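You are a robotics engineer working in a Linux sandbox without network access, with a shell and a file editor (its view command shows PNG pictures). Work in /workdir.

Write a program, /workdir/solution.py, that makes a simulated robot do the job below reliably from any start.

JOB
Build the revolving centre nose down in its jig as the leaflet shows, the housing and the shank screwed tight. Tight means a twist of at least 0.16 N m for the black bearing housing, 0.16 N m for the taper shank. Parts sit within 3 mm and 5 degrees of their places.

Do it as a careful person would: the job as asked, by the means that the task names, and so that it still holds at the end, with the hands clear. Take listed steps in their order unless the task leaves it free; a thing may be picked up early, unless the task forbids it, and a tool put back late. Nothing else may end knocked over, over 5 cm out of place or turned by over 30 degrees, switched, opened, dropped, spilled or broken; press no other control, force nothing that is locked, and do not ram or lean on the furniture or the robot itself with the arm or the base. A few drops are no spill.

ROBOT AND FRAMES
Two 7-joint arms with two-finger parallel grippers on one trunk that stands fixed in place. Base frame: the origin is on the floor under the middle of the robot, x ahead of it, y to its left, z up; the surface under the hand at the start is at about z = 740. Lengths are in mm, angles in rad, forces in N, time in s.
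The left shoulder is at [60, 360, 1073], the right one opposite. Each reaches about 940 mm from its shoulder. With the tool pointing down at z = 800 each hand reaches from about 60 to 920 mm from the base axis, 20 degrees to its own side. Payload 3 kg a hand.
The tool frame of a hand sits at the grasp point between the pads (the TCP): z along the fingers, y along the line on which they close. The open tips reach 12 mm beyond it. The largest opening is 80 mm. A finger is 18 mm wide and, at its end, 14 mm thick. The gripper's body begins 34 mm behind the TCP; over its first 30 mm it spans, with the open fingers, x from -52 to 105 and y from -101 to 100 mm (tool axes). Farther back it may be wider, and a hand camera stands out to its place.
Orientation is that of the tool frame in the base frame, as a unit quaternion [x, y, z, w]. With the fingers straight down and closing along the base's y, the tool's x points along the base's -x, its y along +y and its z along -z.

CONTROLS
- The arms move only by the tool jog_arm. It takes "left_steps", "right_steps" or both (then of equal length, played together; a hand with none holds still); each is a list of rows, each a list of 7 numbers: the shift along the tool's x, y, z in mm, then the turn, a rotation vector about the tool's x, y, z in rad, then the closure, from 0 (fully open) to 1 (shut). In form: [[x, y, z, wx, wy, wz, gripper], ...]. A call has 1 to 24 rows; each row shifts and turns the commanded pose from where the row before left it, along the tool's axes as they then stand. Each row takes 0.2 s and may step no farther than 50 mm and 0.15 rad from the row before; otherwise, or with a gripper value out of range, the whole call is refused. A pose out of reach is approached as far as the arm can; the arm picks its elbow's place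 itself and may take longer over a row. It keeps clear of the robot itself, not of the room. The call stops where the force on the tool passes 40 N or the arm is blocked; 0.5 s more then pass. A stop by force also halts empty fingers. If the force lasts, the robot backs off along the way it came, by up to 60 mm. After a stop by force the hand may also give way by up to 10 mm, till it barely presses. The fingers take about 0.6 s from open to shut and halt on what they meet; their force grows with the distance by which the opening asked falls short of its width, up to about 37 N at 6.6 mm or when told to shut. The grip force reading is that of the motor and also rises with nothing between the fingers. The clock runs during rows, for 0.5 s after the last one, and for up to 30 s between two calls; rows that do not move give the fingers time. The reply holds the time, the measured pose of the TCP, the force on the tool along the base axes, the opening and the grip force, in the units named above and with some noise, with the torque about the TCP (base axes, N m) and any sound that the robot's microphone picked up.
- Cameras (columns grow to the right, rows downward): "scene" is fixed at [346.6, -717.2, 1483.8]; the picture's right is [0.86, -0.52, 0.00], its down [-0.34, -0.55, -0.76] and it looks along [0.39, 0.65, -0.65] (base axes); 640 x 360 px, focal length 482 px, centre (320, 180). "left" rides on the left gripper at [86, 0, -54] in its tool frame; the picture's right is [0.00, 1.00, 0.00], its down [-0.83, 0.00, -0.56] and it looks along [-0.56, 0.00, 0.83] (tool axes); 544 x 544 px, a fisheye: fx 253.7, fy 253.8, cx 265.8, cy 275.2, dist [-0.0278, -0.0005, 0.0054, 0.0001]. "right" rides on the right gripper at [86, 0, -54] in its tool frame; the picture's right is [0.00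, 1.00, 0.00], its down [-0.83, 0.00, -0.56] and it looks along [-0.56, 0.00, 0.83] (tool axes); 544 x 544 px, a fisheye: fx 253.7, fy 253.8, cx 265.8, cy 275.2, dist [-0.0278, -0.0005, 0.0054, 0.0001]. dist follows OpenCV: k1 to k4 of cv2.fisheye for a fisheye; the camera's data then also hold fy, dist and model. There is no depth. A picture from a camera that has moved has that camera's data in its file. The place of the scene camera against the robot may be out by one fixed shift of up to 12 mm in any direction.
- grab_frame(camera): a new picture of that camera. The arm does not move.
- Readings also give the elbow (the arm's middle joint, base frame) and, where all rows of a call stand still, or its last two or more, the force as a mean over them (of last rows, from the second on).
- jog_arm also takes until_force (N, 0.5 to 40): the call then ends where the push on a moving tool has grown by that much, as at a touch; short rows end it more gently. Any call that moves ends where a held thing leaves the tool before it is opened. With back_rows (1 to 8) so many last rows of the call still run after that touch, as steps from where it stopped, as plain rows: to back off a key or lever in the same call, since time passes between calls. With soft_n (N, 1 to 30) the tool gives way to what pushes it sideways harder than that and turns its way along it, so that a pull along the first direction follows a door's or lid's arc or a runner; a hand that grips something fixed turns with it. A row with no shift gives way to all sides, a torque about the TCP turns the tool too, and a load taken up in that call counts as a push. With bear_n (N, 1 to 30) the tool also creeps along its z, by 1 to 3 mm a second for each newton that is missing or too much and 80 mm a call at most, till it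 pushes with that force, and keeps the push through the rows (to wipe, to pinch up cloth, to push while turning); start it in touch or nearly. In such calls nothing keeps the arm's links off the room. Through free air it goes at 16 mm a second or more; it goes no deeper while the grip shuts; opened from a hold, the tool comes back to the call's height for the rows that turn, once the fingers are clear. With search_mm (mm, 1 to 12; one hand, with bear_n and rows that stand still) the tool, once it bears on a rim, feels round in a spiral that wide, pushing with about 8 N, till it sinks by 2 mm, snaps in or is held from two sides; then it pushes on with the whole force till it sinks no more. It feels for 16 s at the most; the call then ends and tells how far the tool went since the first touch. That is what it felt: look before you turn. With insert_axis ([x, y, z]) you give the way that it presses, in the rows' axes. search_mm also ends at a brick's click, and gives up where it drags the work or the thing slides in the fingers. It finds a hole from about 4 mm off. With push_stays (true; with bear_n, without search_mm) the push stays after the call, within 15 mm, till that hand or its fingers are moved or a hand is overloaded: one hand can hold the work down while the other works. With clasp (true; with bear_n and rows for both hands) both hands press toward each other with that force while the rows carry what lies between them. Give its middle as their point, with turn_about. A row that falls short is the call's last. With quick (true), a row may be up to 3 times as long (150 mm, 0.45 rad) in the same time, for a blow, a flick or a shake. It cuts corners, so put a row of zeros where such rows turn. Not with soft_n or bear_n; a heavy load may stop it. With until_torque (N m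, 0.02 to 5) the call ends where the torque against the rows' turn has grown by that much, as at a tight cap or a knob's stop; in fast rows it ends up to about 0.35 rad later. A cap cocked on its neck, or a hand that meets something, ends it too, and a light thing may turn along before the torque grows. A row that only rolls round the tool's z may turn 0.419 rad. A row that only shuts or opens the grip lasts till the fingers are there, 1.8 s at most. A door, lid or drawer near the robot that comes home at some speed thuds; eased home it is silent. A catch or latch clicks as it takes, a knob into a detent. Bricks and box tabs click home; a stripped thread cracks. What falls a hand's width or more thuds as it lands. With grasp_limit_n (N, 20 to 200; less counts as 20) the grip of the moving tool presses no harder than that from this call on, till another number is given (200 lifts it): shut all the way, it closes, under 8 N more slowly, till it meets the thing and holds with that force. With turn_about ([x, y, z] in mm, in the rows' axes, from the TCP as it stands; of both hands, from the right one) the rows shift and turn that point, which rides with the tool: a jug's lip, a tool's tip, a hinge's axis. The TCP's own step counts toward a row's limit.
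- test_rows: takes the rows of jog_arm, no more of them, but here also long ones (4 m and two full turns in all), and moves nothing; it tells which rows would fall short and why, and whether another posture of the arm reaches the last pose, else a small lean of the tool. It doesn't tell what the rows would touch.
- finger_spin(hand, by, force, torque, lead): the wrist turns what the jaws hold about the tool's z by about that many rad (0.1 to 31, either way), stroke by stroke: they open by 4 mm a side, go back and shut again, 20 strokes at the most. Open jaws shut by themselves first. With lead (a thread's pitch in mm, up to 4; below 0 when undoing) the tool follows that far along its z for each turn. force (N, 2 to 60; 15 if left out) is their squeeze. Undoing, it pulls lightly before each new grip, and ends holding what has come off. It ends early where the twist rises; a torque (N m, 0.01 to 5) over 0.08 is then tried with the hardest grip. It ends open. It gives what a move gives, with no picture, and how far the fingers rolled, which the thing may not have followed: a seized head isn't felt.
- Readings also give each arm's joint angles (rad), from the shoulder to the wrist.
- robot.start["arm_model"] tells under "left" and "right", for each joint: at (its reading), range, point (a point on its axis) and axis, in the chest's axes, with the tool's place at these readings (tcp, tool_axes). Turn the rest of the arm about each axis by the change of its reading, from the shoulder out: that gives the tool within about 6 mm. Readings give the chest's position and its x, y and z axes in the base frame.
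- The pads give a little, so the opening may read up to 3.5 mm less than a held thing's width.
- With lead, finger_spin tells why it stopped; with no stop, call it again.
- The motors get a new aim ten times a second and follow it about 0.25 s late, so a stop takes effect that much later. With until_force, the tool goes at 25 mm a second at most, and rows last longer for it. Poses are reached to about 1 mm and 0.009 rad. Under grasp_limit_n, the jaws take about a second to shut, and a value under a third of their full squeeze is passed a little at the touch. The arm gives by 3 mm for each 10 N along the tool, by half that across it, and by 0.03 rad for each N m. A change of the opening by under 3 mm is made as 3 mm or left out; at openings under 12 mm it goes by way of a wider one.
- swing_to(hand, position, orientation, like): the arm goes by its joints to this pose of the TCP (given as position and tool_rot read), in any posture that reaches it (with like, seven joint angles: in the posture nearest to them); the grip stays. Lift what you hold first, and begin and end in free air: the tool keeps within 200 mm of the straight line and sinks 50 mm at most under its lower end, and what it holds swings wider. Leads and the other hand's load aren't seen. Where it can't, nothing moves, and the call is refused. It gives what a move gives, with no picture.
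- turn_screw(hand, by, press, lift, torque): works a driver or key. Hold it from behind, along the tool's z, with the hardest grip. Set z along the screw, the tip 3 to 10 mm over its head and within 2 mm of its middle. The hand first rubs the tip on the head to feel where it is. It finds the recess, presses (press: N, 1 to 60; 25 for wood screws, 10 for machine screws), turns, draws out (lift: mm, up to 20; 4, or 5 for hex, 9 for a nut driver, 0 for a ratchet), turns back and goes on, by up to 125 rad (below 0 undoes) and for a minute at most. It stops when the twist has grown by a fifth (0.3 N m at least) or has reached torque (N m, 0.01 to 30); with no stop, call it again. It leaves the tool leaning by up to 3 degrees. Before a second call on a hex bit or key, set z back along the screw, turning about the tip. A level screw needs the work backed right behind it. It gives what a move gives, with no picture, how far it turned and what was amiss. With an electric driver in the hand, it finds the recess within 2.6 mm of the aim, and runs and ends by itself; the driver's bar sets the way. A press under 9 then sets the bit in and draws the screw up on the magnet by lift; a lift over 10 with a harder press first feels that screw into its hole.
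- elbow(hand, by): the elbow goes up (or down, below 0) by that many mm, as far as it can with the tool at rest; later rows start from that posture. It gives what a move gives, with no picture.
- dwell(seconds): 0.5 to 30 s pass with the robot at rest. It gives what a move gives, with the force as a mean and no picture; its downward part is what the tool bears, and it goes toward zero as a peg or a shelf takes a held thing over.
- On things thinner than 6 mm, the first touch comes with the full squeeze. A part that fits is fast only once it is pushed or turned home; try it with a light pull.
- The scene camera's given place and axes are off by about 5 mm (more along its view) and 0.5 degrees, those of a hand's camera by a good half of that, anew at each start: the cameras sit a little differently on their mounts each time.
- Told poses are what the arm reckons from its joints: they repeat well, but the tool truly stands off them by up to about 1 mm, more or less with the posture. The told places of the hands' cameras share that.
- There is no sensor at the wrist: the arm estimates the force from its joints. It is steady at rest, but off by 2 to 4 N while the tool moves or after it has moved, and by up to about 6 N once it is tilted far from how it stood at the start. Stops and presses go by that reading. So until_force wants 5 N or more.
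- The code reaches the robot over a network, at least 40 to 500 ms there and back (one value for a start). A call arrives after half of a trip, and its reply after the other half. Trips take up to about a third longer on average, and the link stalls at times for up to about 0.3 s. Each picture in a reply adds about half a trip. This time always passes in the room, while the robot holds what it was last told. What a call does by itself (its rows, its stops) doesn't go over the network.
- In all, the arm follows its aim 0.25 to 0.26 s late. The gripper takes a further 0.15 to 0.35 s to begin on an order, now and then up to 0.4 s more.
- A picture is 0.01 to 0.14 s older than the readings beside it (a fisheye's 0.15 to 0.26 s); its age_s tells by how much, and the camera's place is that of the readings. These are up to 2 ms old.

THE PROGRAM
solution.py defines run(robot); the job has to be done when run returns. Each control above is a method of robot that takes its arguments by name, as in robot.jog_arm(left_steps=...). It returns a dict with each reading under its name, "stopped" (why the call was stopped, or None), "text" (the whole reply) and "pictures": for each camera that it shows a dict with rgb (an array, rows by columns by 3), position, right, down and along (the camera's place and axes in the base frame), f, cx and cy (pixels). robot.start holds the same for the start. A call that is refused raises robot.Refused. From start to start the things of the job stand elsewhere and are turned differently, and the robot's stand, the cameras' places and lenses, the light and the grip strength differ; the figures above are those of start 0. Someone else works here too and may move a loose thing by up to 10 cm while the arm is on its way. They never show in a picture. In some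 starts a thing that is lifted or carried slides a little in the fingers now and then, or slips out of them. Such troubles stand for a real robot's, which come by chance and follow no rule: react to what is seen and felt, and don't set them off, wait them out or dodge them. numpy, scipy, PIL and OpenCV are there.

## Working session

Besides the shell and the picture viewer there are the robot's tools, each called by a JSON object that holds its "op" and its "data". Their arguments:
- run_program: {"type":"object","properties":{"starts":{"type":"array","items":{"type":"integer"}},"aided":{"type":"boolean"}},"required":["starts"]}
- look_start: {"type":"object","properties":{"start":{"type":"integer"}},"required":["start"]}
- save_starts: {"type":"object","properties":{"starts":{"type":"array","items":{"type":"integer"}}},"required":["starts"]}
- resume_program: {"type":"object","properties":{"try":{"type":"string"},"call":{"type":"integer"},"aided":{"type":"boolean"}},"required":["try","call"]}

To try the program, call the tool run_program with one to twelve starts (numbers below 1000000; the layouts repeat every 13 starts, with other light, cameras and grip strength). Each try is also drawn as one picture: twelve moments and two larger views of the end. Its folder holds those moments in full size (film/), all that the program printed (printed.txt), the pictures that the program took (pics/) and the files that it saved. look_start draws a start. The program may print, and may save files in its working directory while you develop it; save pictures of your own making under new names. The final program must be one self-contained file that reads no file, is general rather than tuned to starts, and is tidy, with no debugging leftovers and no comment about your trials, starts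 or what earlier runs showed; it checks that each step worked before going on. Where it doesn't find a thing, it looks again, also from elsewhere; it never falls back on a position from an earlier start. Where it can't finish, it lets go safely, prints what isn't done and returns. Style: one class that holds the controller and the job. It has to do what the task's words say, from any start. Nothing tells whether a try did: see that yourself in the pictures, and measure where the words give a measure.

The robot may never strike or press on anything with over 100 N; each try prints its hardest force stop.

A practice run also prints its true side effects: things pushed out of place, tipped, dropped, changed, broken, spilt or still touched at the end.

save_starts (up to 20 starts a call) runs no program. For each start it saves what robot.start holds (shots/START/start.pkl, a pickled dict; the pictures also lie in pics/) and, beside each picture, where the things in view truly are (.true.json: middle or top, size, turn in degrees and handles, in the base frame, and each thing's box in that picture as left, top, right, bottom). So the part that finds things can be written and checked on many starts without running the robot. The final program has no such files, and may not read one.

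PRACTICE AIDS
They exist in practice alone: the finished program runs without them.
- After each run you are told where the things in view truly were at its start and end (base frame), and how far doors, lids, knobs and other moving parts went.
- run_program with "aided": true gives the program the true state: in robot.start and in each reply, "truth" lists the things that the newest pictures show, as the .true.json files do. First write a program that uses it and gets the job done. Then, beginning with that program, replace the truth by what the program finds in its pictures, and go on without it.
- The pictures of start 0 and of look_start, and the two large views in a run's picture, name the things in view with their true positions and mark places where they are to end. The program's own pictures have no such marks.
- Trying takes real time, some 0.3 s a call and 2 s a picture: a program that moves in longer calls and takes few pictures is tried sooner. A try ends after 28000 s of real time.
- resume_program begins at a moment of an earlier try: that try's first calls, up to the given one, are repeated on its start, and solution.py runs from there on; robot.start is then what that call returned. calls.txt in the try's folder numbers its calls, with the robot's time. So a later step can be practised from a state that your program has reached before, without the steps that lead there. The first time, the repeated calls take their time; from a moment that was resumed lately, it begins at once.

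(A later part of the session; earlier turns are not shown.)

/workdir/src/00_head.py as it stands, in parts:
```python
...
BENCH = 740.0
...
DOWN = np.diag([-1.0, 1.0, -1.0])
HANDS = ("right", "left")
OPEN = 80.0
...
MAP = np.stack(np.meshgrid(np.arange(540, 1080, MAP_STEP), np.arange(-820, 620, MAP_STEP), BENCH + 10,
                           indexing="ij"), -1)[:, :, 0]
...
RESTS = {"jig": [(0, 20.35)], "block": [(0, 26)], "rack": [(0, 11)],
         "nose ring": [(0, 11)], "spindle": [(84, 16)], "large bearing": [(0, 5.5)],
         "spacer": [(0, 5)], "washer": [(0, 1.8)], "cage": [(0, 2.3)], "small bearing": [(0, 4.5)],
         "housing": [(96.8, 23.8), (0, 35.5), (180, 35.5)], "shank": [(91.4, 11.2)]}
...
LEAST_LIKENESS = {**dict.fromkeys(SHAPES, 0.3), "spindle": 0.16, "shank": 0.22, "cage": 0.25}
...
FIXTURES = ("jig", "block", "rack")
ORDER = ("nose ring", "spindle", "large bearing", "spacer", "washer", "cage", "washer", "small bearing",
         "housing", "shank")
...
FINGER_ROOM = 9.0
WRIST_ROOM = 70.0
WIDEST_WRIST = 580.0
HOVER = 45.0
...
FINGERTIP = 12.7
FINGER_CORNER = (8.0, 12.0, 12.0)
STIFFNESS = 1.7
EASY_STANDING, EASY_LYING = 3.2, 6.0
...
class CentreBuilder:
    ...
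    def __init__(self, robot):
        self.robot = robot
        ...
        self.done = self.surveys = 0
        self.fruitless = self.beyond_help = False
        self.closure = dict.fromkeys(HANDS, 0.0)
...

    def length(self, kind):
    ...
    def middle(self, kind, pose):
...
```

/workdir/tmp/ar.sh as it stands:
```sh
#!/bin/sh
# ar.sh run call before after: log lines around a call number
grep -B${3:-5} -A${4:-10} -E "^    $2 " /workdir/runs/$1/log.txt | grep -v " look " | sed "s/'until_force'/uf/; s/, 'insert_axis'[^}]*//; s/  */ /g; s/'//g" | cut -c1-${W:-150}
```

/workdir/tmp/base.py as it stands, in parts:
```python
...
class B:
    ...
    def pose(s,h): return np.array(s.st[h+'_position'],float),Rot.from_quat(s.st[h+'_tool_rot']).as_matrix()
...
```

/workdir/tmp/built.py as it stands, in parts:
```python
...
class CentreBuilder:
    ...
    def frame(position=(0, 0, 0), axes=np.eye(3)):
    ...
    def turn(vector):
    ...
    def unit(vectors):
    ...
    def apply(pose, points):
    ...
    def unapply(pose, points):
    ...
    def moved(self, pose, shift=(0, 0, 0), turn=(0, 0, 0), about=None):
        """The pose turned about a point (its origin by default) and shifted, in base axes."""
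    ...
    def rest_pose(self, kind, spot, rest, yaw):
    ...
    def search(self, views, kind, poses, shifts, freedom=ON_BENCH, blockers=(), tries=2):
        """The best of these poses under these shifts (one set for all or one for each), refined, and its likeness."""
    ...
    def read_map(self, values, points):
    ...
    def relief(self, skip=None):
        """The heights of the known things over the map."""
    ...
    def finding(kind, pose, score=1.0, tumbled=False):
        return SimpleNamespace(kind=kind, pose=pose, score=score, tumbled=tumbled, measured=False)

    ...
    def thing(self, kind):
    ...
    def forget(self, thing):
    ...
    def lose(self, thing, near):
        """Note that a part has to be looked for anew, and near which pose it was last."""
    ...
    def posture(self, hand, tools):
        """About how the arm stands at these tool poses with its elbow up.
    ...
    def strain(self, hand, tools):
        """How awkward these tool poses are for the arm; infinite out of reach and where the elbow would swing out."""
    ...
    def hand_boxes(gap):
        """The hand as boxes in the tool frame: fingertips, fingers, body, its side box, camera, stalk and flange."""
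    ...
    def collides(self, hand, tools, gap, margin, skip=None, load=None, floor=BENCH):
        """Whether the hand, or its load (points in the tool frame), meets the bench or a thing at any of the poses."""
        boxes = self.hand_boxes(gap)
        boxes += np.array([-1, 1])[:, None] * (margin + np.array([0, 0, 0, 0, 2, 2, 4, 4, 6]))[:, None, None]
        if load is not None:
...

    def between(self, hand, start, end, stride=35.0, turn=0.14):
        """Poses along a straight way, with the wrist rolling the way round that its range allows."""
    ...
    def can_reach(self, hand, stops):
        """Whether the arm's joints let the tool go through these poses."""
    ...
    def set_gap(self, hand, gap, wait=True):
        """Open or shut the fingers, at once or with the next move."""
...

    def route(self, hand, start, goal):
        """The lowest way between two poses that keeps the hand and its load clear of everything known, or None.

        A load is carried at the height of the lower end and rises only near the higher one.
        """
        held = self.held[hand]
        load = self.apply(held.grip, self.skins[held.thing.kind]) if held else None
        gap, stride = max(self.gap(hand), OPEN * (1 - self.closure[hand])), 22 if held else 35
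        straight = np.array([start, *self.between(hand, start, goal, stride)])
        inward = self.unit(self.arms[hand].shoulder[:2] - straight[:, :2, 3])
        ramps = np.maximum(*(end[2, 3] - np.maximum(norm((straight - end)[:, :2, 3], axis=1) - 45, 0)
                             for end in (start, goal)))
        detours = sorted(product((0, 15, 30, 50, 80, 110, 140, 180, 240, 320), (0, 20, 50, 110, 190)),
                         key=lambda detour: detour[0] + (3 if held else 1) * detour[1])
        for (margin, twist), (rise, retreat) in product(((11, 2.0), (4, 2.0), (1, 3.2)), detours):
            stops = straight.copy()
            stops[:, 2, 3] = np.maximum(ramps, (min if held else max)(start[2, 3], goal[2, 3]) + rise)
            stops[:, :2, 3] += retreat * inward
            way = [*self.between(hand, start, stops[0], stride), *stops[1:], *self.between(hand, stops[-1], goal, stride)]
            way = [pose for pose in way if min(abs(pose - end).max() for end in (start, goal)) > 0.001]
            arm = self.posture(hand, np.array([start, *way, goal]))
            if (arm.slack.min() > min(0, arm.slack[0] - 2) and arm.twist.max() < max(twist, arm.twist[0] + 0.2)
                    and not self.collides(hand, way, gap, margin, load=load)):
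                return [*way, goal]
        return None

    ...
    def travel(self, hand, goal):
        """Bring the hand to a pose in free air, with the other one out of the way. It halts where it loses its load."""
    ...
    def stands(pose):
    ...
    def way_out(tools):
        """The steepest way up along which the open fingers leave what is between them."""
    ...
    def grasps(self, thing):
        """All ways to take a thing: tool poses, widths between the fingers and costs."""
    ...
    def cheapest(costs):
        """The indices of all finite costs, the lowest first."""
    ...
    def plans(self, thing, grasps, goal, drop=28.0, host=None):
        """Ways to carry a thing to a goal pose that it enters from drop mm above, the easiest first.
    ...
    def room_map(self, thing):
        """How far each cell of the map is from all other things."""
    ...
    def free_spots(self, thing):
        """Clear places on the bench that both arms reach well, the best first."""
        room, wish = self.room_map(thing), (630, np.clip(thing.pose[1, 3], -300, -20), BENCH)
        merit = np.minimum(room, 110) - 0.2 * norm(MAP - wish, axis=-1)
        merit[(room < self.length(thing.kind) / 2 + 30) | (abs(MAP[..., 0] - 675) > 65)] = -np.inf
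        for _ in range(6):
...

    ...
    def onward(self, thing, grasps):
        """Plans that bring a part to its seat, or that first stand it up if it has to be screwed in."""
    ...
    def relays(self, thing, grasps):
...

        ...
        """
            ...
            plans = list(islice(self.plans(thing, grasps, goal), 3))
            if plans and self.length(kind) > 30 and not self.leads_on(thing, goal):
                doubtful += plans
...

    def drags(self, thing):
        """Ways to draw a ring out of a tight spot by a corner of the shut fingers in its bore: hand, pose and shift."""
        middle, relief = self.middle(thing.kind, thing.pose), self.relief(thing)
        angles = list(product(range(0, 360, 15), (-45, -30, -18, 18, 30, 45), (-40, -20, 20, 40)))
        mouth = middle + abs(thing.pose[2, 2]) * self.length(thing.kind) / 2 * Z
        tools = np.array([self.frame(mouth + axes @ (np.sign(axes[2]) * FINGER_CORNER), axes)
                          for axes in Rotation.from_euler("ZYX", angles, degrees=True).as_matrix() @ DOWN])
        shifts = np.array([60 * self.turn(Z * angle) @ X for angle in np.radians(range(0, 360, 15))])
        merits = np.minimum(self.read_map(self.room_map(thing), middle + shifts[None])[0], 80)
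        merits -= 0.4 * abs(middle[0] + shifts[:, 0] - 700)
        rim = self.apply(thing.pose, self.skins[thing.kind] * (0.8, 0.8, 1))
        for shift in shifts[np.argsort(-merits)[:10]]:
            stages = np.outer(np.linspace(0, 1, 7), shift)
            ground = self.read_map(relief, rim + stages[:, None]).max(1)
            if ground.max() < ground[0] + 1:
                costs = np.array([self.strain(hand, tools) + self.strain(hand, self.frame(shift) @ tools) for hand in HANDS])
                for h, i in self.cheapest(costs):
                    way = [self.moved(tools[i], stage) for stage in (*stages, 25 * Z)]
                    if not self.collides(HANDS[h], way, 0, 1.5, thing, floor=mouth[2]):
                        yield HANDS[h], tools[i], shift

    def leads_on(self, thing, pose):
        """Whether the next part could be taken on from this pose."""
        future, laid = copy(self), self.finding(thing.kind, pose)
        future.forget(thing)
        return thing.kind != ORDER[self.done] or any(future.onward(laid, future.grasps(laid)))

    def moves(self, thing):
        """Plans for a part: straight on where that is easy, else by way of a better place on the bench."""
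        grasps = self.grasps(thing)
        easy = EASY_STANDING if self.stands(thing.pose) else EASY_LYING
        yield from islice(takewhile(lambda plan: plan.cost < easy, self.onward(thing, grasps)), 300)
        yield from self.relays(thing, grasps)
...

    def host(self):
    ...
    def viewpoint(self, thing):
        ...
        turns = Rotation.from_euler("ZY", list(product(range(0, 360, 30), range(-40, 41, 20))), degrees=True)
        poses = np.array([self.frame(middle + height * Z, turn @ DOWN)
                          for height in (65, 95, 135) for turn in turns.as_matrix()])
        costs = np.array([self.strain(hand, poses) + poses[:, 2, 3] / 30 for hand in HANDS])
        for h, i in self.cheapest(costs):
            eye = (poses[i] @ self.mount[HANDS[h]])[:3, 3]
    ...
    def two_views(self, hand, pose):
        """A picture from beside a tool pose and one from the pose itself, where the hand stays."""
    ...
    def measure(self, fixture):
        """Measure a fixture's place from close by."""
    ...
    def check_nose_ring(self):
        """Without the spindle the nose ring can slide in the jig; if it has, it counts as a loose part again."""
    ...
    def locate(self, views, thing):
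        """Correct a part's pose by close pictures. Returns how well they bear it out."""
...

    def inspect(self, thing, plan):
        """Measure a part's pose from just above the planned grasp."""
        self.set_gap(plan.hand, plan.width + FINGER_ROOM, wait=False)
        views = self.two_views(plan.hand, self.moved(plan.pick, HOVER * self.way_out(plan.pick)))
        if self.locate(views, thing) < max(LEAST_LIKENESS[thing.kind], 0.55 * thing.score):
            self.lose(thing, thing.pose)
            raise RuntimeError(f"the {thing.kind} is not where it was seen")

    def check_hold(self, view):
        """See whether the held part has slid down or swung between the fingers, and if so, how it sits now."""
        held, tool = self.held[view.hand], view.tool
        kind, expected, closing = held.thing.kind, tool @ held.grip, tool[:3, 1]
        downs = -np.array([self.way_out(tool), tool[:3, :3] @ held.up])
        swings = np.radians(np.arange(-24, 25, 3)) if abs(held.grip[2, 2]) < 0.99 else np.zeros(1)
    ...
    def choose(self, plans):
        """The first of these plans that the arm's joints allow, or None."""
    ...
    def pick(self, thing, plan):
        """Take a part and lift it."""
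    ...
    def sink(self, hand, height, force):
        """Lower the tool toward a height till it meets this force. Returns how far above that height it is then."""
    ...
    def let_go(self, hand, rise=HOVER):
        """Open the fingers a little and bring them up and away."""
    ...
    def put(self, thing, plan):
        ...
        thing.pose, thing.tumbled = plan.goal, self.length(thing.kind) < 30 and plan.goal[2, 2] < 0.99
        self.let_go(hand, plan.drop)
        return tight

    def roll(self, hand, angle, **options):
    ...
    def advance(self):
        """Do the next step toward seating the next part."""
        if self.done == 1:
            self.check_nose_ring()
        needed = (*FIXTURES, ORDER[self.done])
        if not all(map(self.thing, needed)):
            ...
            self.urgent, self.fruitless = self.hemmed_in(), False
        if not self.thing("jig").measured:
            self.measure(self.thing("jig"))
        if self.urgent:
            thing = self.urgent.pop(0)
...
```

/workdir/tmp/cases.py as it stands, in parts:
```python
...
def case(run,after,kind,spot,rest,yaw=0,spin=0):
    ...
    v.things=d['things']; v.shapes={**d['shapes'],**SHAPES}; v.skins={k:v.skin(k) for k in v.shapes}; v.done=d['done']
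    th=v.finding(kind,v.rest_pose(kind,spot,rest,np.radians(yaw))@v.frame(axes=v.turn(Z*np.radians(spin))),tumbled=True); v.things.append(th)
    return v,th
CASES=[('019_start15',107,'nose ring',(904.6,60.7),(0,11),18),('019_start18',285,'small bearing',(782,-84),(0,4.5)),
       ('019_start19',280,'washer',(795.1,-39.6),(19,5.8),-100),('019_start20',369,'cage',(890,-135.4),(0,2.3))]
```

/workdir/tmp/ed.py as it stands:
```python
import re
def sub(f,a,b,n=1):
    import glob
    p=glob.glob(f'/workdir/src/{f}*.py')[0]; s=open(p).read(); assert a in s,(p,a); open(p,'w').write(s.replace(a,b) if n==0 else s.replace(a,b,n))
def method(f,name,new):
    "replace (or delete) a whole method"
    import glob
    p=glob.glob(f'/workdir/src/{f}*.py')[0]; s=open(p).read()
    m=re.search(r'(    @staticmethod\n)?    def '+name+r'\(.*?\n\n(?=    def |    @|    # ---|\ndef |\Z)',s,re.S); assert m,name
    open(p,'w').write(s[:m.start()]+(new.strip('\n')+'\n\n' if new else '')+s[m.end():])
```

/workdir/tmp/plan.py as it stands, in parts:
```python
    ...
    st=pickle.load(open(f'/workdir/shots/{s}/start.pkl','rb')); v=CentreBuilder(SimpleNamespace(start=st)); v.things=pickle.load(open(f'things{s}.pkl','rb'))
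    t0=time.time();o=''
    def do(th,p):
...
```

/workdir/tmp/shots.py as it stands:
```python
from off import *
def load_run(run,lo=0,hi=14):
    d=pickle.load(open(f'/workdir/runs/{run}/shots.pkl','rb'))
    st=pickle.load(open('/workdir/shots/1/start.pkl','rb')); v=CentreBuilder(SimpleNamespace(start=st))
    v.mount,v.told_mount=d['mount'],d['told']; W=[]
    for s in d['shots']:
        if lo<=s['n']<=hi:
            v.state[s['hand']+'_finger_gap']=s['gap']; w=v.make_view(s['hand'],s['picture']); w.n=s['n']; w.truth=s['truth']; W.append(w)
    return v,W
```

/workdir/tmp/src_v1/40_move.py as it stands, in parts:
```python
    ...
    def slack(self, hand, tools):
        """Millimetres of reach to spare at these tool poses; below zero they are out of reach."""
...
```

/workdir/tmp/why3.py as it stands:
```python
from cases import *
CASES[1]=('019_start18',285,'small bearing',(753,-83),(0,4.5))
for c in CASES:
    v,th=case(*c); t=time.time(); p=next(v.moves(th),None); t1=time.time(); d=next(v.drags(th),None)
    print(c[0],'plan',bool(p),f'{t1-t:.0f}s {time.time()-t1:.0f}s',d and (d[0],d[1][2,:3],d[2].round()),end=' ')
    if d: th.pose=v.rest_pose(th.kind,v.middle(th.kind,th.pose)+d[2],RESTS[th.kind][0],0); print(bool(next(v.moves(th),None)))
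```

```bash
cd /workdir/tmp; cat > why4.py <<'E'
from cases import *
for c in (CASES[0],CASES[3]):
    v,th=case(*c); middle=v.middle(th.kind,th.pose); mouth=middle+v.length(th.kind)/2*Z
    angles = list(product(range(0, 360, 15), (-55,-45, -30, -18, 18, 30, 45,55), (-40, -20,-10,10, 20, 40)))
    tools = np.array([v.frame(mouth + axes @ (np.sign(axes[2]) * FINGER_CORNER), axes) for axes in Rotation.from_euler("ZYX", angles, degrees=True).as_matrix() @ DOWN])
    obs={f'{t.kind}{i}':v.apply(t.pose,v.skins[t.kind]) for i,t in enumerate(v.things) if t is not th}
    obs={k:p[(norm(p-th.pose[:3,3],axis=1)<320)&(p[:,2]>mouth[2])] for k,p in obs.items()}; obs={k:p for k,p in obs.items() if len(p)}
    R=[]
    for h in HANDS:
      A=v.posture(h,tools); S=v.strain(h,tools)
      for i,T in enumerate(tools):
        if A.slack[i]<-25: continue
        B=v.hand_boxes(0); best=(99,)
        for k,p in obs.items():
            q=v.unapply(T,p)[:,None]; dd=np.maximum(B[:,0]-q,q-B[:,1]).max(-1).min(0); best=min(best,(round(dd.min(),1),k,int(dd.argmin())))
        hb=((B[4:9]*T[2,:3]).min(1).sum(1)+T[2,3]-BENCH); best=min(best,(round(hb.min(),1),'bench',int(hb.argmin())+4))
        R.append((min(best[0],A.slack[i]).round(1),*best,h,angles[i],A.slack[i].round(),A.twist[i].round(1),A.bend[i].round(2),S[i].round(1)))
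    print(c[0],v.arms['left'].hand_length)
    for r in sorted(R,reverse=True)[:6]: print('  ',*r)
E
OMP_NUM_THREADS=1 python3 why4.py
```

```text
019_start15 207.0076
   2.5 2.6 jig1 4 left (135, 45, -20) 3.0 0.1 0.12 inf
   2.4 11.5 jig1 4 left (150, 45, -10) 2.0 0.2 0.18 inf
   2.2 12.7 leaflet0 4 left (165, 45, 10) 2.0 0.5 0.22 inf
   2.1 14.0 leaflet0 4 left (180, 45, 20) 2.0 0.5 0.16 inf
   2.1 4.0 jig1 8 left (165, 55, -20) 2.0 1.4 0.42 inf
   2.1 3.9 jig1 4 left (150, 55, -10) 2.0 2.8 0.04 inf
019_start20 207.0076
   3.8 3.8 leaflet0 1 right (150, 30, -10) 4.0 0.5 0.57 1.7
   3.8 3.8 leaflet0 0 right (330, -30, 10) 4.0 0.5 0.57 1.8
   3.7 3.7 leaflet0 6 right (195, 30, 20) 9.0 0.7 0.58 1.6
   3.4 3.4 leaflet0 6 right (195, 30, 10) 14.0 0.4 0.44 1.4
   3.2 3.2 leaflet0 0 right (330, -18, 20) 4.0 0.1 0.56 1.6
   2.9 2.9 leaflet0 6 right (180, 30, 10) 8.0 0.6 0.61 1.5
```

```bash
cd /workdir/tmp; python3 - <<'E'
from ed import *
sub('40','''(margin + np.array([0, 0, 0, 0, 2, 2, 4, 4, 6]))[:, None, None]''','''(margin + BERTHS[self.cramped])[:, None, None]''')
sub('00','''WRIST_ROOM = 70.0
''','''# The extra room that each piece of the hand gets, usually and where a part can't be taken with that much.
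BERTHS = {False: np.array([0, 0, 0, 0, 2, 2, 4, 4, 6]), True: np.array([-1, -1, -1, -1, -1, -1, -1, -1, 0])}
WRIST_ROOM = 70.0
''')
sub('00','self.fruitless = self.beyond_help = False','self.cramped = self.fruitless = self.beyond_help = False')
E
cat > mc.py <<'E'
from cases import *
rng=np.random.default_rng(int(sys.argv[1])); out=Counter(); t0=time.time()
for run,n in (('019_start19',280),('019_start20',369),('019_start8',150)):
    v,th=case(run,n,'washer',(700,0),(0,1.8)); v.done=4; v.things=[t for t in v.things if t is th or t.kind!='washer']; rel=v.relief(th); J=v.thing('jig').pose[:3,3]
    for k in range(16):
        while True:
            p=J+np.r_[rng.uniform(-95,95),rng.uniform(-105,125),0]; best=None
            for tilt,yaw in [(0,0)]+list(product((8,15,22,30),range(0,360,20))):
                P=v.rest_pose('washer',p,(tilt,5),np.radians(yaw)); pts=v.apply(P,v.skins['washer']); lift=(np.maximum(v.read_map(rel,pts[None])[0],BENCH)-pts[:,2]).max()
                if best is None or lift<best[0]: best=(lift,v.moved(P,lift*Z),tilt)
            if best[0]<8: break
        th.pose=best[1]; r='none'
        for v.cramped in (False,True):
            if next(v.moves(th),None): r='tight' if v.cramped else 'ok'; break
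        else:
            if next(v.drags(th),None): r='drag'
        out[r]+=1
        if r in('none','drag'): print(run,(p-J)[:2].round(),best[2],round(best[0]+5),r,flush=True)
print(out,time.time()-t0)
E
export OMP_NUM_THREADS=1; python3 mc.py 1 > p1.txt & python3 mc.py 2 > p2.txt; wait; cat p1.txt p2.txt
```

```text
019_start19 [ 62. -11.] 0 2 none
019_start19 [48. 19.] 15 5 none
019_start19 [ 48. -41.] 15 5 drag
019_start19 [23. 74.] 0 2 drag
019_start20 [ 18. -45.] 0 8 drag
019_start20 [65. 12.] 0 2 none
019_start20 [72.  4.] 0 2 none
019_start20 [28. 61.] 0 8 drag
019_start8 [75. -8.] 0 2 none
019_start8 [ 30. -49.] 0 8 drag
019_start8 [ 51. -56.] 15 5 drag
019_start8 [70. 40.] 0 2 drag
019_start8 [ 59. -26.] 0 2 drag
Counter({'ok': 31, 'drag': 8, 'none': 5, 'tight': 4}) 44.997435331344604
019_start19 [-45. -36.] 15 5 drag
019_start19 [-13.  49.] 8 11 drag
019_start19 [-6. 55.] 0 7 drag
019_start19 [69. -4.] 0 2 none
019_start20 [63. 10.] 0 2 none
019_start20 [  4. -55.] 0 8 none
019_start20 [-18. -60.] 0 8 drag
019_start20 [48. 27.] 15 6 none
019_start8 [92. -2.] 0 2 none
019_start8 [-8. 49.] 8 10 drag
019_start8 [91. 36.] 0 2 none
Counter({'ok': 34, 'none': 6, 'drag': 5, 'tight': 3}) 44.77263259887695
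```

```bash
cd /workdir/tmp; python3 - <<'E'
from ed import *
sub('00','FINGER_CORNER = (8.0, 12.0, 12.0)','FINGER_CORNER = (8.0, 52.0, 12.0)')
sub('50','(-40, -20, 20, 40)))','(-25, -15, 15, 25)))')
sub('50','way, 0, 1.5, thing, floor=mouth[2])','way, OPEN, 1.5, thing, floor=mouth[2] + 3)')
sub('50','by a corner of the shut fingers in its bore: hand, pose and shift','by the corner of one finger in its bore: hand, pose and shift')
E
export OMP_NUM_THREADS=1; python3 mc.py 1 > p1.txt & python3 mc.py 2 > p2.txt; wait; cat p1.txt p2.txt | grep -v "drag$"; sed -i 's/v,th=case(\*c); t=/v,th=case(*c); v.cramped=True; t=/' why3.py; python3 why3.py
```

```text
019_start19 [ 62. -11.] 0 2 none
019_start19 [48. 19.] 15 5 none
019_start20 [65. 12.] 0 2 none
019_start20 [72.  4.] 0 2 none
019_start8 [75. -8.] 0 2 none
019_start8 [ 59. -26.] 0 2 none
Counter({'ok': 31, 'drag': 7, 'none': 6, 'tight': 4}) 44.11229228973389
019_start19 [69. -4.] 0 2 none
019_start20 [63. 10.] 0 2 none
019_start20 [48. 27.] 15 6 none
019_start8 [92. -2.] 0 2 none
Counter({'ok': 34, 'drag': 7, 'none': 4, 'tight': 3}) 40.126704692840576
019_start15 plan False 1s 0s ('left', array([ 0.71, -0.18, -0.68]), array([-30., -52.,   0.])) True
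019_start18 plan True 0s 0s ('right', array([ 0.31,  0.25, -0.92]), array([-42.,  42.,   0.])) True
019_start19 plan True 0s 0s ('right', array([-0.31,  0.25, -0.92]), array([-60.,   0.,   0.])) True
019_start20 plan False 1s 1s None 
```

```bash
cd /workdir/tmp; cat > why5.py <<'E'
from cases import *
for run,n,d in (('019_start19',280,(62,-11)),('019_start8',150,(75,-8)),('019_start20',369,(120,25))):
    v,th=case(run,n,'washer',(700,0),(0,1.8)); J=v.thing('jig').pose[:3,3]; th.pose=v.rest_pose('washer',J[:2]+d,(0,1.8),0); v.cramped=True
    middle=v.middle(th.kind,th.pose); mouth=middle+v.length(th.kind)/2*Z
    angles = list(product(range(0, 360, 10), (-45, -30, -18,-8,8, 18, 30, 45), (-40, -25,-15,-8,8,15,25, 40)))
    tools = np.array([v.frame(mouth + axes @ (np.sign(axes[2]) * FINGER_CORNER), axes) for axes in Rotation.from_euler("ZYX", angles, degrees=True).as_matrix() @ DOWN])
    obs={f'{t.kind}{i}':v.apply(t.pose,v.skins[t.kind]) for i,t in enumerate(v.things) if t is not th}
    obs={k:p[(norm(p-th.pose[:3,3],axis=1)<320)&(p[:,2]>mouth[2]+3)] for k,p in obs.items()}; obs={k:p for k,p in obs.items() if len(p)}
    R=[]
    for h in HANDS:
      S=v.strain(h,tools)
      for i,T in enumerate(tools):
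        if S[i]==np.inf: continue
        B=v.hand_boxes(80); best=(99,)
        for k,p in obs.items():
            q=v.unapply(T,p)[:,None]; dd=np.maximum(B[:,0]-q,q-B[:,1]).max(-1).min(0); best=min(best,(round(dd.min(),1),k,int(dd.argmin())))
        hb=((B[4:9]*T[2,:3]).min(1).sum(1)+T[2,3]-BENCH); best=min(best,(round(hb.min(),1),'bench',int(hb.argmin())+4))
        if best[0]>0:
            ok=[a for a in range(0,360,15) for s in [v.turn(Z*np.radians(a))@X*30] if v.strain(h,v.frame(s)@T)<np.inf and not v.collides(h,[v.frame(s*k/3)@T for k in (1,2,3)],80,1.5,th,floor=mouth[2]+3)]
            R.append((*best,h,angles[i],S[i].round(1),ok))
    print(run,len(R))
    for r in sorted(R,reverse=True)[:5]: print('  ',*r)
E
OMP_NUM_THREADS=1 python3 why5.py
```

```text
019_start19 36
   5.7 work4 6 right (340, 8, 25) 1.4 []
   5.4 bench 4 right (10, -8, 40) 1.6 [240, 255, 270, 285, 300]
   5.1 work4 5 right (20, -8, 40) 2.3 [255, 270]
   3.9 jig1 4 right (330, 8, 25) 1.1 [300]
   3.9 jig1 4 right (150, -8, -25) 1.2 [270, 285, 300]
019_start8 0
019_start20 31
   5.9 work4 8 right (190, 30, 25) 1.6 [90, 105, 285]
   5.9 work4 8 right (190, 30, 15) 1.3 [75, 90, 105, 285]
   5.9 work4 8 right (190, 30, -8) 1.5 [90, 105, 120, 285]
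   5.9 work4 8 right (190, 30, -15) 1.6 [75, 90, 105, 285, 300]
   4.8 work4 8 right (200, 30, 25) 1.6 [75, 90, 105, 285]
```

```bash
cd /workdir/tmp; cat > e8.py <<'E'
from ed import *
method('50','drags','''
    def drags(self, thing):
        """Ways to draw a ring out of a tight spot by the corner of one finger in its bore: hand, pose and shift."""
        middle, relief = self.middle(thing.kind, thing.pose), self.relief(thing)
        mouth = middle + abs(thing.pose[2, 2]) * self.length(thing.kind) / 2 * Z
        leans = (-44, -30, -19, -10, 10, 19, 30, 44)
        turns = Rotation.from_euler("ZYX", list(product(range(0, 360, 10), leans, leans)), degrees=True).as_matrix() @ DOWN
        tools = np.array([self.frame(mouth + axes @ (np.sign(axes[2]) * FINGER_CORNER), axes) for axes in turns])
        costs = np.array([self.strain(hand, tools) - 10 * abs(turns[:, 2, :2]).min(1) for hand in HANDS])

        def clear(hand, tool, shifts):
            way = np.array([self.moved(tool, shift) for shift in shifts])
            return self.strain(hand, way).max() < np.inf and not self.collides(hand, way, OPEN, 1.5, thing, floor=mouth[2] + 3)

        starts = ((HANDS[h], tools[i]) for h, i in self.cheapest(costs))
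        starts = list(islice((start for start in starts if clear(*start, (0 * Z, 20 * Z))), 60))
        shifts = np.array([far * self.turn(Z * angle) @ X for far in (30, 60) for angle in np.radians(range(0, 360, 15))])
        merits = (np.minimum(self.read_map(self.room_map(thing), middle + shifts[None])[0], 80)
                  - 0.4 * abs(middle[0] + shifts[:, 0] - 700))
        rim = self.apply(thing.pose, self.skins[thing.kind] * (0.8, 0.8, 1))
        for shift in shifts[np.argsort(-merits)]:
            stages = np.outer(np.linspace(0, 1, 7), shift)
            ground = self.read_map(relief, rim + stages[:, None]).max(1)
            if ground.max() < ground[0] + 1:
                yield from ((*start, shift) for start in starts if clear(*start, stages))
''')
method('60','take','''
    def drag(self, thing):
        """Draw a ring that the fingers can't get round to a place with more room. Returns whether there was a way."""
        for hand, tool, shift in self.drags(thing) if self.length(thing.kind) < 30 else ():
            if self.can_reach(hand, [self.moved(tool, 20 * Z), tool, self.moved(tool, shift)]):
                self.set_gap(hand, OPEN, wait=False)
                self.travel(hand, self.moved(tool, 20 * Z))
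                self.sink(hand, tool[2, 3], 6)
                self.shift(hand, shift, 5, until_force=15)
                thing.pose, thing.tumbled = self.moved(thing.pose, (self.tool(hand) - tool)[:3, 3] * (1, 1, 0)), True
                self.shift(hand, 25 * Z)
                return True
        return False

    def take(self, thing, options):
        """Look closely at a part and pick it up for the best of its plans. Returns that plan."""
        self.inspect(thing, next(options(thing), None))
        for self.cramped in (False, True):
            plan = self.choose(options(thing))
            if plan:
                self.pick(thing, plan)
                return plan
        if not self.drag(thing):
            self.lose(thing, thing.pose)
        raise RuntimeError(f"there is no way to take the {thing.kind} from where it lay")
''')
method('60','inspect','''
    def inspect(self, thing, plan):
        """Measure a part's pose, from just above the planned grasp if there is one, and before that its goal's."""
        if plan and plan.host and plan.host.kind in FIXTURES and not plan.host.measured:
            self.measure(plan.host)
        viewpoint = (plan.hand, self.moved(plan.pick, HOVER * self.way_out(plan.pick))) if plan else self.viewpoint(thing)
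        if viewpoint:
            self.set_gap(viewpoint[0], plan.width + FINGER_ROOM if plan else OPEN, wait=False)
        least = max(LEAST_LIKENESS[thing.kind], 0.55 * thing.score)
        if not viewpoint or self.locate(self.two_views(*viewpoint), thing) < least:
            self.lose(thing, thing.pose)
            raise RuntimeError(f"the {thing.kind} is not where it was seen")
''')
sub('60','''        if self.done == 1:
            self.check_nose_ring()
''','''        self.cramped = False
        if self.done == 1:
            self.check_nose_ring()
''')
E
python3 e8.py; export OMP_NUM_THREADS=1; python3 mc.py 1 > p1.txt & python3 mc.py 2 > p2.txt; wait; cat p1.txt p2.txt | grep -v "drag$"; python3 why3.py
```

```text
019_start8 [75. -8.] 0 2 none
Counter({'ok': 31, 'drag': 12, 'tight': 4, 'none': 1}) 47.849494218826294
Counter({'ok': 34, 'drag': 11, 'tight': 3}) 40.60136294364929
019_start15 plan False 1s 0s ('left', array([ 0.69, -0.5 , -0.52]), array([-30., -52.,   0.])) True
019_start18 plan True 0s 1s ('right', array([ 0.5 ,  0.6 , -0.62]), array([-42.,  42.,   0.])) True
019_start19 plan True 0s 0s ('right', array([ 0.5 ,  0.43, -0.75]), array([-60.,   0.,   0.])) True
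019_start20 plan False 1s 1s ('right', array([ 0.5 ,  0.43, -0.75]), array([-30.,  52.,   0.])) True
```

```bash
cd /workdir/tmp; cat > e9.py <<'E'
from ed import *
sub('60','''        """Measure a part's pose, from just above the planned grasp if there is one, and before that its goal's."""
        if plan and plan.host and plan.host.kind in FIXTURES and not plan.host.measured:
            self.measure(plan.host)
''','''        """Measure a part's pose from close by: from just above the planned grasp if there is one."""
''')
sub('60','''        if not self.thing("jig").measured:
            self.measure(self.thing("jig"))
''','''        for fixture in map(self.thing, ("jig", "block") if ORDER[self.done] == "shank" else ("jig",)):
            if not fixture.measured:
                self.measure(fixture)
''')
sub('60','''        poses = np.array([self.frame(middle + height * Z, turn @ DOWN)
                          for height in (65, 95, 135) for turn in turns.as_matrix()])
        costs = np.array([self.strain(hand, poses) + poses[:, 2, 3] / 30 for hand in HANDS])
''','''        poses = np.array([self.frame(middle - far * axes[:, 2], axes)
                          for far in (65, 95, 135) for axes in turns.as_matrix() @ DOWN])
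        costs = np.array([self.strain(hand, poses) + norm(poses[:, :3, 3] - middle, axis=1) / 30 for hand in HANDS])
''')
sub('60','''        for self.cramped in (False, True):
''','''        for cramped in (False, True):
            self.cramped = cramped
''')
E
python3 e9.py; ./ar.sh 019_start9 384 14 1 | grep -v fit; cat > hs.py <<'E'
from cases import *
v,th=case('019_start8',250,'washer',(700,0),(0,1.8)); v.things=[t for t in v.things if t.kind in('leaflet',)]; v.done=8
for x,y in product((630,660,690,720),(-300,-150,-20)):
    o=f'{x} {y}:'
    for skew in (100,-100,130,180,50,0):
        sx,sy,_=v.arms['right'].shoulder-(x,y,0)
        h=v.finding('housing',v.rest_pose('housing',(x,y),RESTS['housing'][0],np.arctan2(sy,sx)+np.radians(skew)))
        v.things=v.things[:1]+[h]; p=next(v.plans(h,v.grasps(h),v.frame((x,y,BENCH)),host=0),None)
        o+=f' {skew}:'+(f'{p.hand[0]}{p.cost:.1f}' if p else '-')
    print(o)
E
OMP_NUM_THREADS=1 python3 hs.py
```

```text
 > inspect
 375 R 15 t857 [648.7, -28.2, 836.2] 0d F [-0.8, -2.1, 1.0] gap 48.7 0.2 
 377 R 7 t859 [624.1, -93.8, 836.4] 0d F [0.2, -1.8, 0.3] gap 48.7 0.1 
 plan 1.6s right 0>0 w40 cost 0.4 final True
 > pick
 380 R 5 t863 [624.4, -94.8, 836.2] 0d F [-0.3, -2.0, 0.2] gap 48.7 0.2 
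 381 R 10 {uf: 8} t865 [623.8, -95.1, 790.8] 0d F [1.1, -0.9, 0.9] gap 48.7 0.0 
 382 R 2 t867 [623.9, -95.1, 790.7] 0d F [0.9, -0.8, 0.6] gap 40.0 23.3 
 383 R 4 t869 [623.6, -95.3, 835.2] 0d F [-0.3, -1.8, -4.2] gap 40.0 23.0 
 > put
 384 R 15 t870 [639.7, -85.9, 915.6] 0d F [-0.1, -1.0, 1.5] gap 29.9 0.0 STOP row 5: the held thing left the tool heard: thud
 !! trouble the housing has slipped out of the fingers
630 -300: 100:r3.7 -100:r3.7 130:r3.7 180:r3.9 50:r4.4 0:l5.1
630 -150: 100:r3.7 -100:r3.7 130:r3.8 180:- 50:r4.3 0:l3.9
630 -20: 100:r3.8 -100:r3.7 130:r4.7 180:l4.2 50:l4.1 0:l3.9
660 -300: 100:r3.7 -100:r3.7 130:r3.7 180:- 50:r4.3 0:-
660 -150: 100:r3.7 -100:r3.7 130:r4.0 180:- 50:r4.2 0:l3.9
660 -20: 100:r3.8 -100:r3.8 130:- 180:l5.0 50:r4.2 0:l3.9
690 -300: 100:r3.7 -100:r3.7 130:r3.9 180:- 50:r4.2 0:-
690 -150: 100:r3.8 -100:r3.7 130:r4.7 180:- 50:r4.2 0:l4.0
690 -20: 100:r4.0 -100:r4.0 130:- 180:- 50:r4.1 0:l3.9
720 -300: 100:r3.8 -100:r3.7 130:r4.7 180:- 50:r4.2 0:-
720 -150: 100:r3.8 -100:r3.8 130:- 180:- 50:r4.2 0:l4.1
720 -20: 100:r4.6 -100:l4.3 130:- 180:- 50:r4.1 0:l3.9
```

```bash
cd /workdir/tmp; python3 - <<'E'
from ed import *
sub('50','''        """Clear places on the bench that both arms reach well, the best first."""
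        room, wish = self.room_map(thing), (630, np.clip(thing.pose[1, 3], -300, -20), BENCH)
        merit = np.minimum(room, 110) - 0.2 * norm(MAP - wish, axis=-1)
''','''        """Clear places on the bench, away from its edge and in good reach, the best first."""
        room, wish = self.room_map(thing), (685, np.clip(thing.pose[1, 3], -300, -20), BENCH)
        merit = np.minimum(room, 90) - norm((MAP - wish) * (0.7, 0.2, 0), axis=-1)
''')
E
export OMP_NUM_THREADS=1; python3 plan.py 1 2 3 4 5 6 > p1.txt &  python3 plan.py 7 8 9 10 11 12 > p2.txt; wait; cat p1.txt p2.txt | python3 -c "
import sys,re
for l in sys.stdin:
    P=l.strip().split('|'); print('|'.join(p for i,p in enumerate(P) if i in(0,2,9,10) or 'NO' in p or re.search(r'h1[2-9]\d',p)))"
```

```text
1 13s |spi R45>-40 3.6 n28 h100|sma L30>30 2.7 n23 h141|hou R17>-8L 3.7 n15 h70 R52>-45 4.1 n17 h31 R0>0 0.2 n11 h89|sha R41>-50 3.8 n30 h101 R0>0 0.5 n17 h84
2 7s |spi R-1>-1 0.4 n18 h44 x597 R44>-40 3.0 n14 h64|cag L1>30 1.2 n35 h130|hou R52>-45 4.2 n30 h73 tw1.6 R0>0 0.4 n9 h90|sha R12>2 1.4 n8 h32 R46>-45 3.6 n20 h69 R0>0 0.8 n17 h84
3 10s |spi R28>-60 4.4 n22 h70|cag L1>30 1.2 n32 h130|hou R2>2 1.0 n8 h35 R52>-45 3.7 n17 h31 R0>0 0.4 n9 h87|sha R1>1 0.7 n16 h71 R46>-45 3.5 n20 h69 R0>0 0.8 n17 h84
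4 10s |spi L44>-40 3.3 n27 h122|sma R25>25 2.0 n16 h135|hou R52>-45 3.8 n17 h31 R0>0 0.2 n11 h89|sha R32>-60 4.8 n33 h73 R0>0 0.5 n17 h84
5 13s |spi R-8>-2 1.1 n7 h34 R39>-45 3.1 n14 h65|hou L-28>-32 4.1 n32 h58 L47>-50 4.6 n27 h33 tw1.7 R0>0 0.1 n11 h89|sha R8>2 0.8 n6 h34 R2>2 0.2 n2 h37 R2>2 0.2 n2 h37 R2>2 0.2 n2 h37
6 8s |spi R35>-50 3.5 n26 h121|spa R20>20 2.3 n15 h133|hou R52>-45 4.1 n28 h41 x567 tw1.6 R0>0 0.1 n9 h90|sha R1>1 0.2 n6 h34 R42>-50 3.8 n20 h70 R0>0 0.5 n17 h84
7 9s |spi R-24>60 4.4 n18 h78|lar R30>30 2.3 n26 h142|cag L30>30 2.6 n18 h125|hou R52>-45 3.9 n19 h51 R0>0 0.1 n9 h90|sha R6>6 1.7 n21 h72 R32>-60 4.5 n22 h86 tw1.5 R0>0 0.4 n17 h84
8 9s |spi R34>-50 3.4 n22 h97 x591|cag L1>30 1.2 n35 h130|sma L25>25 2.1 n26 h143|hou R-13>-13 1.4 n14 h55 R52>-45 3.7 n17 h31 R0>0 0.4 n23 h83|sha R1>1 0.4 n23 h41 R46>-45 3.5 n20 h69 R0>0 0.8 n17 h84
9 13s  early larg R15>15 2.1 n13 h54|spi R39>-45 3.2 n21 h94|hou R2>2 0.2 n5 h35 R48>-50 4.4 n17 h35 R0>0 0.4 n9 h91|sha R41>-50 3.5 n21 h70 x572 R0>0 0.8 n17 h84
10 10s |spi R-24>-21 2.6 n26 h97 R39>-45 3.1 n16 h55|cag L20>20 1.8 n18 h125|hou L52>-45 4.1 n28 h41 tw1.5 R0>0 0.2 n11 h89|sha R-14>-14 1.3 n22 h95 R46>-45 3.5 n22 h93 R0>0 0.5 n17 h84
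11 8s |spi R39>-45 3.1 n24 h73|cag L20>20 1.8 n18 h125|sma L30>30 2.5 n19 h138|hou R20>2 1.6 n9 h31 R52>-45 3.7 n17 h31 R0>0 0.1 n9 h86|sha R46>-45 3.6 n28 h75 x567 R0>0 0.5 n17 h84
12 12s |spi R44>-40 3.0 n17 h60 x573|hou R-33>-7L 3.5 n21 h95 R52>-45 3.9 n18 h32 R0>0 0.1 n9 h90|sha R1>1 0.5 n12 h54 R46>-45 3.6 n21 h70 R0>0 0.4 n17 h84
```

```bash
cd /workdir/tmp; cat > e10.py <<'E'
from ed import *
method('40','route','''
    def route(self, hand, start, goal):
        """The lowest way between two poses that keeps the hand and its load clear of everything known, or None."""
        held = self.held[hand]
        load = self.apply(held.grip, self.skins[held.thing.kind]) if held else None
        gap, stride = max(self.gap(hand), OPEN * (1 - self.closure[hand])), 22 if held else 35
        straight = np.array([start, *self.between(hand, start, goal, stride)])
        straight[1:-1, 2, 3] = (min if held else max)(start[2, 3], goal[2, 3])
        apart = abs(np.subtract.outer(range(len(straight)), range(len(straight))))
        for (margin, twist), retreat in product(((11, 2.0), (4, 2.0), (1, 3.2)), (0, 20, 50, 110, 190)):
            stops = straight.copy()
            stops[:, :2, 3] += retreat * self.unit(self.arms[hand].shoulder[:2] - stops[:, :2, 3])
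            for stop in stops if retreat else stops[1:-1]:
                while self.collides(hand, [stop], gap, margin, load=load):
                    stop[2, 3] += 12
            stops[:, 2, 3] = (stops[:, 2, 3] - 25 * np.maximum(apart - 1, 0)).max(1)
            way = [*self.between(hand, start, stops[0], stride), *stops[1:], *self.between(hand, stops[-1], goal, stride)]
            way = [pose for pose in way if min(abs(pose - end).max() for end in (start, goal)) > 0.001]
            arm = self.posture(hand, np.array([start, *way, goal]))
            if (arm.slack.min() > min(0, arm.slack[0] - 2) and arm.twist.max() < max(twist, arm.twist[0] + 0.2)
                    and not self.collides(hand, way, gap, 1, load=load)):
                return [*way, goal]
        return None
''')
method('50','leads_on','''
    def leads_on(self, thing, pose):
        """Whether the next part could easily be taken on from this pose."""
        future, laid = copy(self), self.finding(thing.kind, pose)
        future.forget(thing)
        best = islice(future.onward(laid, future.grasps(laid)), 1)
        return thing.kind != ORDER[self.done] or any(plan.cost < EASY_LYING - 1.5 for plan in best)
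''')
sub('50','''        easy = EASY_STANDING if self.stands(thing.pose) else EASY_LYING
''','''        easy = (EASY_STANDING if self.stands(thing.pose) else EASY_LYING) + 5 * thing.relays
''')
sub('30','tumbled=tumbled, measured=False)','tumbled=tumbled, measured=False, relays=0)')
sub('60','''        self.let_go(hand, plan.drop)
        return tight
''','''        thing.relays += 1
        self.let_go(hand, plan.drop)
        return tight
''')
E
python3 e10.py; sed -i 's/^    t0=time.time();o=/    for t in v.things: t.relays=0\n    t0=time.time();o=/' plan.py; sed -i 's/^    th=v.finding(kind,v.rest/    for t in v.things: t.relays=0\n    th=v.finding(kind,v.rest/' cases.py; cat > pl.sh <<'E'
export OMP_NUM_THREADS=1; python3 plan.py 1 2 3 4 5 6 > p1.txt &  python3 plan.py 7 8 9 10 11 12 > p2.txt; wait; cat p1.txt p2.txt | python3 -c "
import sys,re
for l in sys.stdin:
    P=l.strip().split('|'); print('|'.join(p for i,p in enumerate(P) if i in(0,2,9,10) or 'NO' in p or re.search(r'h1[1-9]\d',p)).replace(' R0>0',' ^'))"
E
sh pl.sh
```

```text
1 12s |spi R45>-40 3.6 n24 h86|was L20>20 1.7 n9 h114|hou R17>-8L 3.7 n11 h54 R52>-45 4.1 n16 h22 ^ 0.2 n10 h101|sha R41>-50 3.8 n24 h57 ^ 0.5 n18 h87
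2 7s |spi R-1>-1 0.4 n17 h29 x597 R44>-40 3.0 n15 h63|hou R52>-45 4.2 n25 h42 tw1.6 ^ 0.4 n10 h97|sha R12>2 1.4 n8 h30 R46>-45 3.6 n16 h57 ^ 0.8 n17 h83
3 11s |spi R28>-60 4.4 n21 h60|lar ^ 0.4 n8 h110|hou R2>2 1.0 n8 h59 R52>-45 3.7 n16 h22 ^ 0.4 n10 h97|sha R1>1 0.7 n12 h58 R46>-45 3.5 n16 h56 ^ 0.8 n18 h87
4 9s |spi L44>-40 3.3 n20 h77|was L20>20 1.8 n9 h114|sma R25>25 2.0 n9 h112|hou R52>-45 3.8 n16 h22 ^ 0.2 n10 h101|sha R32>-60 4.8 n30 h43 ^ 0.5 n17 h83
5 46s |spi R-8>-2 1.1 n7 h30 R39>-45 3.1 n15 h60|was R15>15 1.4 n9 h110|hou L38>34 4.8 n20 h60 L52>-45 4.0 n24 h33 ^ 0.1 n10 h101|sha R-9>-9 1.0 n3 h34 R46>-45 3.5 n16 h55 ^ 0.5 n16 h84
6 9s |spi R35>-50 3.5 n20 h75|hou R52>-45 4.1 n26 h33 x572 tw1.6 ^ 0.1 n10 h97|sha R1>1 0.2 n6 h31 R42>-50 3.8 n16 h60 ^ 0.5 n16 h84
7 9s |spi R-24>60 4.4 n16 h79|hou R52>-45 3.9 n17 h30 ^ 0.1 n10 h97|sha R6>6 1.7 n14 h57 R46>-45 3.5 n16 h52 ^ 0.4 n16 h84
8 9s |spi R34>-50 3.4 n18 h75 x600|hou R-13>-13 1.4 n11 h41 R52>-45 3.7 n16 h23 ^ 0.4 n22 h76|sha R1>1 0.4 n23 h28 R46>-45 3.5 n16 h60 ^ 0.8 n18 h87
9 15s  early larg R15>15 2.1 n11 h50|spi R39>-45 3.2 n17 h64|hou R2>2 0.2 n5 h31 R48>-50 4.4 n16 h22 ^ 0.4 n10 h97|sha R41>-50 3.5 n17 h45 x582 ^ 0.8 n18 h87
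10 10s |spi R-24>-21 2.6 n19 h71 R39>-45 3.1 n15 h65|was L20>20 1.7 n9 h114|hou L52>-45 4.1 n26 h32 tw1.5 ^ 0.2 n10 h101|sha R-14>-14 1.3 n15 h69 R46>-45 3.5 n16 h57 ^ 0.5 n18 h87
11 8s |spi R39>-45 3.1 n22 h54|was L20>20 1.8 n9 h114|hou R20>2 1.6 n9 h30 R52>-45 3.7 n16 h23 ^ 0.1 n10 h97|sha R46>-45 3.6 n24 h49 x578 ^ 0.5 n18 h87
12 14s |spi R44>-40 3.0 n16 h57|sma R-5>-5 1.1 n8 h110|hou R-33>-7L 3.5 n13 h61 R52>-45 3.9 n17 h23 ^ 0.1 n10 h97|sha R1>1 0.5 n10 h37 R46>-45 3.6 n17 h56 ^ 0.4 n16 h84
```

```bash
cd /workdir && ls && wc -l src/* && cat build.sh dev.sh && cat tmp/drop.py
```

```text
__pycache__
build.sh
dev.sh
pics
runs
shots
solution.py
src
start0
tmp
  123 src/00_head.py
  121 src/10_geom.py
  127 src/20_cam.py
  253 src/30_find.py
  211 src/40_move.py
  220 src/50_plan.py
  417 src/60_job.py
   94 src/dev.py
 1566 total
#!/bin/sh
cd /workdir; cat src/[0-9]*.py > ${1:-solution.py}
#!/bin/sh
# dev.sh [stop_at] [resume state file] [script file]: development build (with logging) -> solution.py
cd /workdir; cat src/[0-9]*.py src/dev.py > solution.py
echo "STOP_AT=${1:-99}" >> solution.py
if [ -n "$2" ]; then echo "RESUME='/workdir/$2'" >> solution.py; else echo "RESUME=None" >> solution.py; fi
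[ -n "$3" ] && cat $3 >> solution.py
python3 -m py_compile solution.py

# ---- practice only: let parts go on the way, to exercise the recovery
def script(v):
    rng=np.random.default_rng(int(abs(v.state['right_position'][0]*1000+v.state['left_position'][1]*10))+SEED); dropped=Counter(); put=Dev.put; follow=Dev.follow; v.armed=None
    def arm(s,thing,plan):
        if rng.random()<P_DROP.get(thing.kind,P_DROP['*']) and dropped[s.done]<1: dropped[s.done]+=1; s.armed=plan.hand
        return put(s,thing,plan)
    def faulty(s,hand,way,rest=0,**o):
        if s.armed!=hand or not s.held[hand]: return follow(s,hand,way,rest,**o)
        s.armed=None; held=s.held[hand]
        k=int(rng.integers(0,max(1,len(way)-1))); way=(way+way[-1:]*9)[:k+4]
        rows=s.rows(hand,s.tool(hand),way)
        for r in rows[k:]: r[6]=float(max(0,1-(held.width+14)/80))
        while rows:
            n=len(rows)%24 or 24
            if s.call('jog_arm',**{hand+'_steps':rows[:n]})['stopped']: break
            rows=rows[n:]
        s.set_gap(hand,0)
        m=f'TEST DROP {held.thing.kind} at {s.tool(hand)[:3,3].round()}'; print(f'[{s.n} d{s.done}]',m); s.log('  !!',m)
        return 'test drop'
    Dev.put=arm; Dev.follow=faulty
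    Dev.run(v)
SEED=0; P_DROP={'*':0.45}
```

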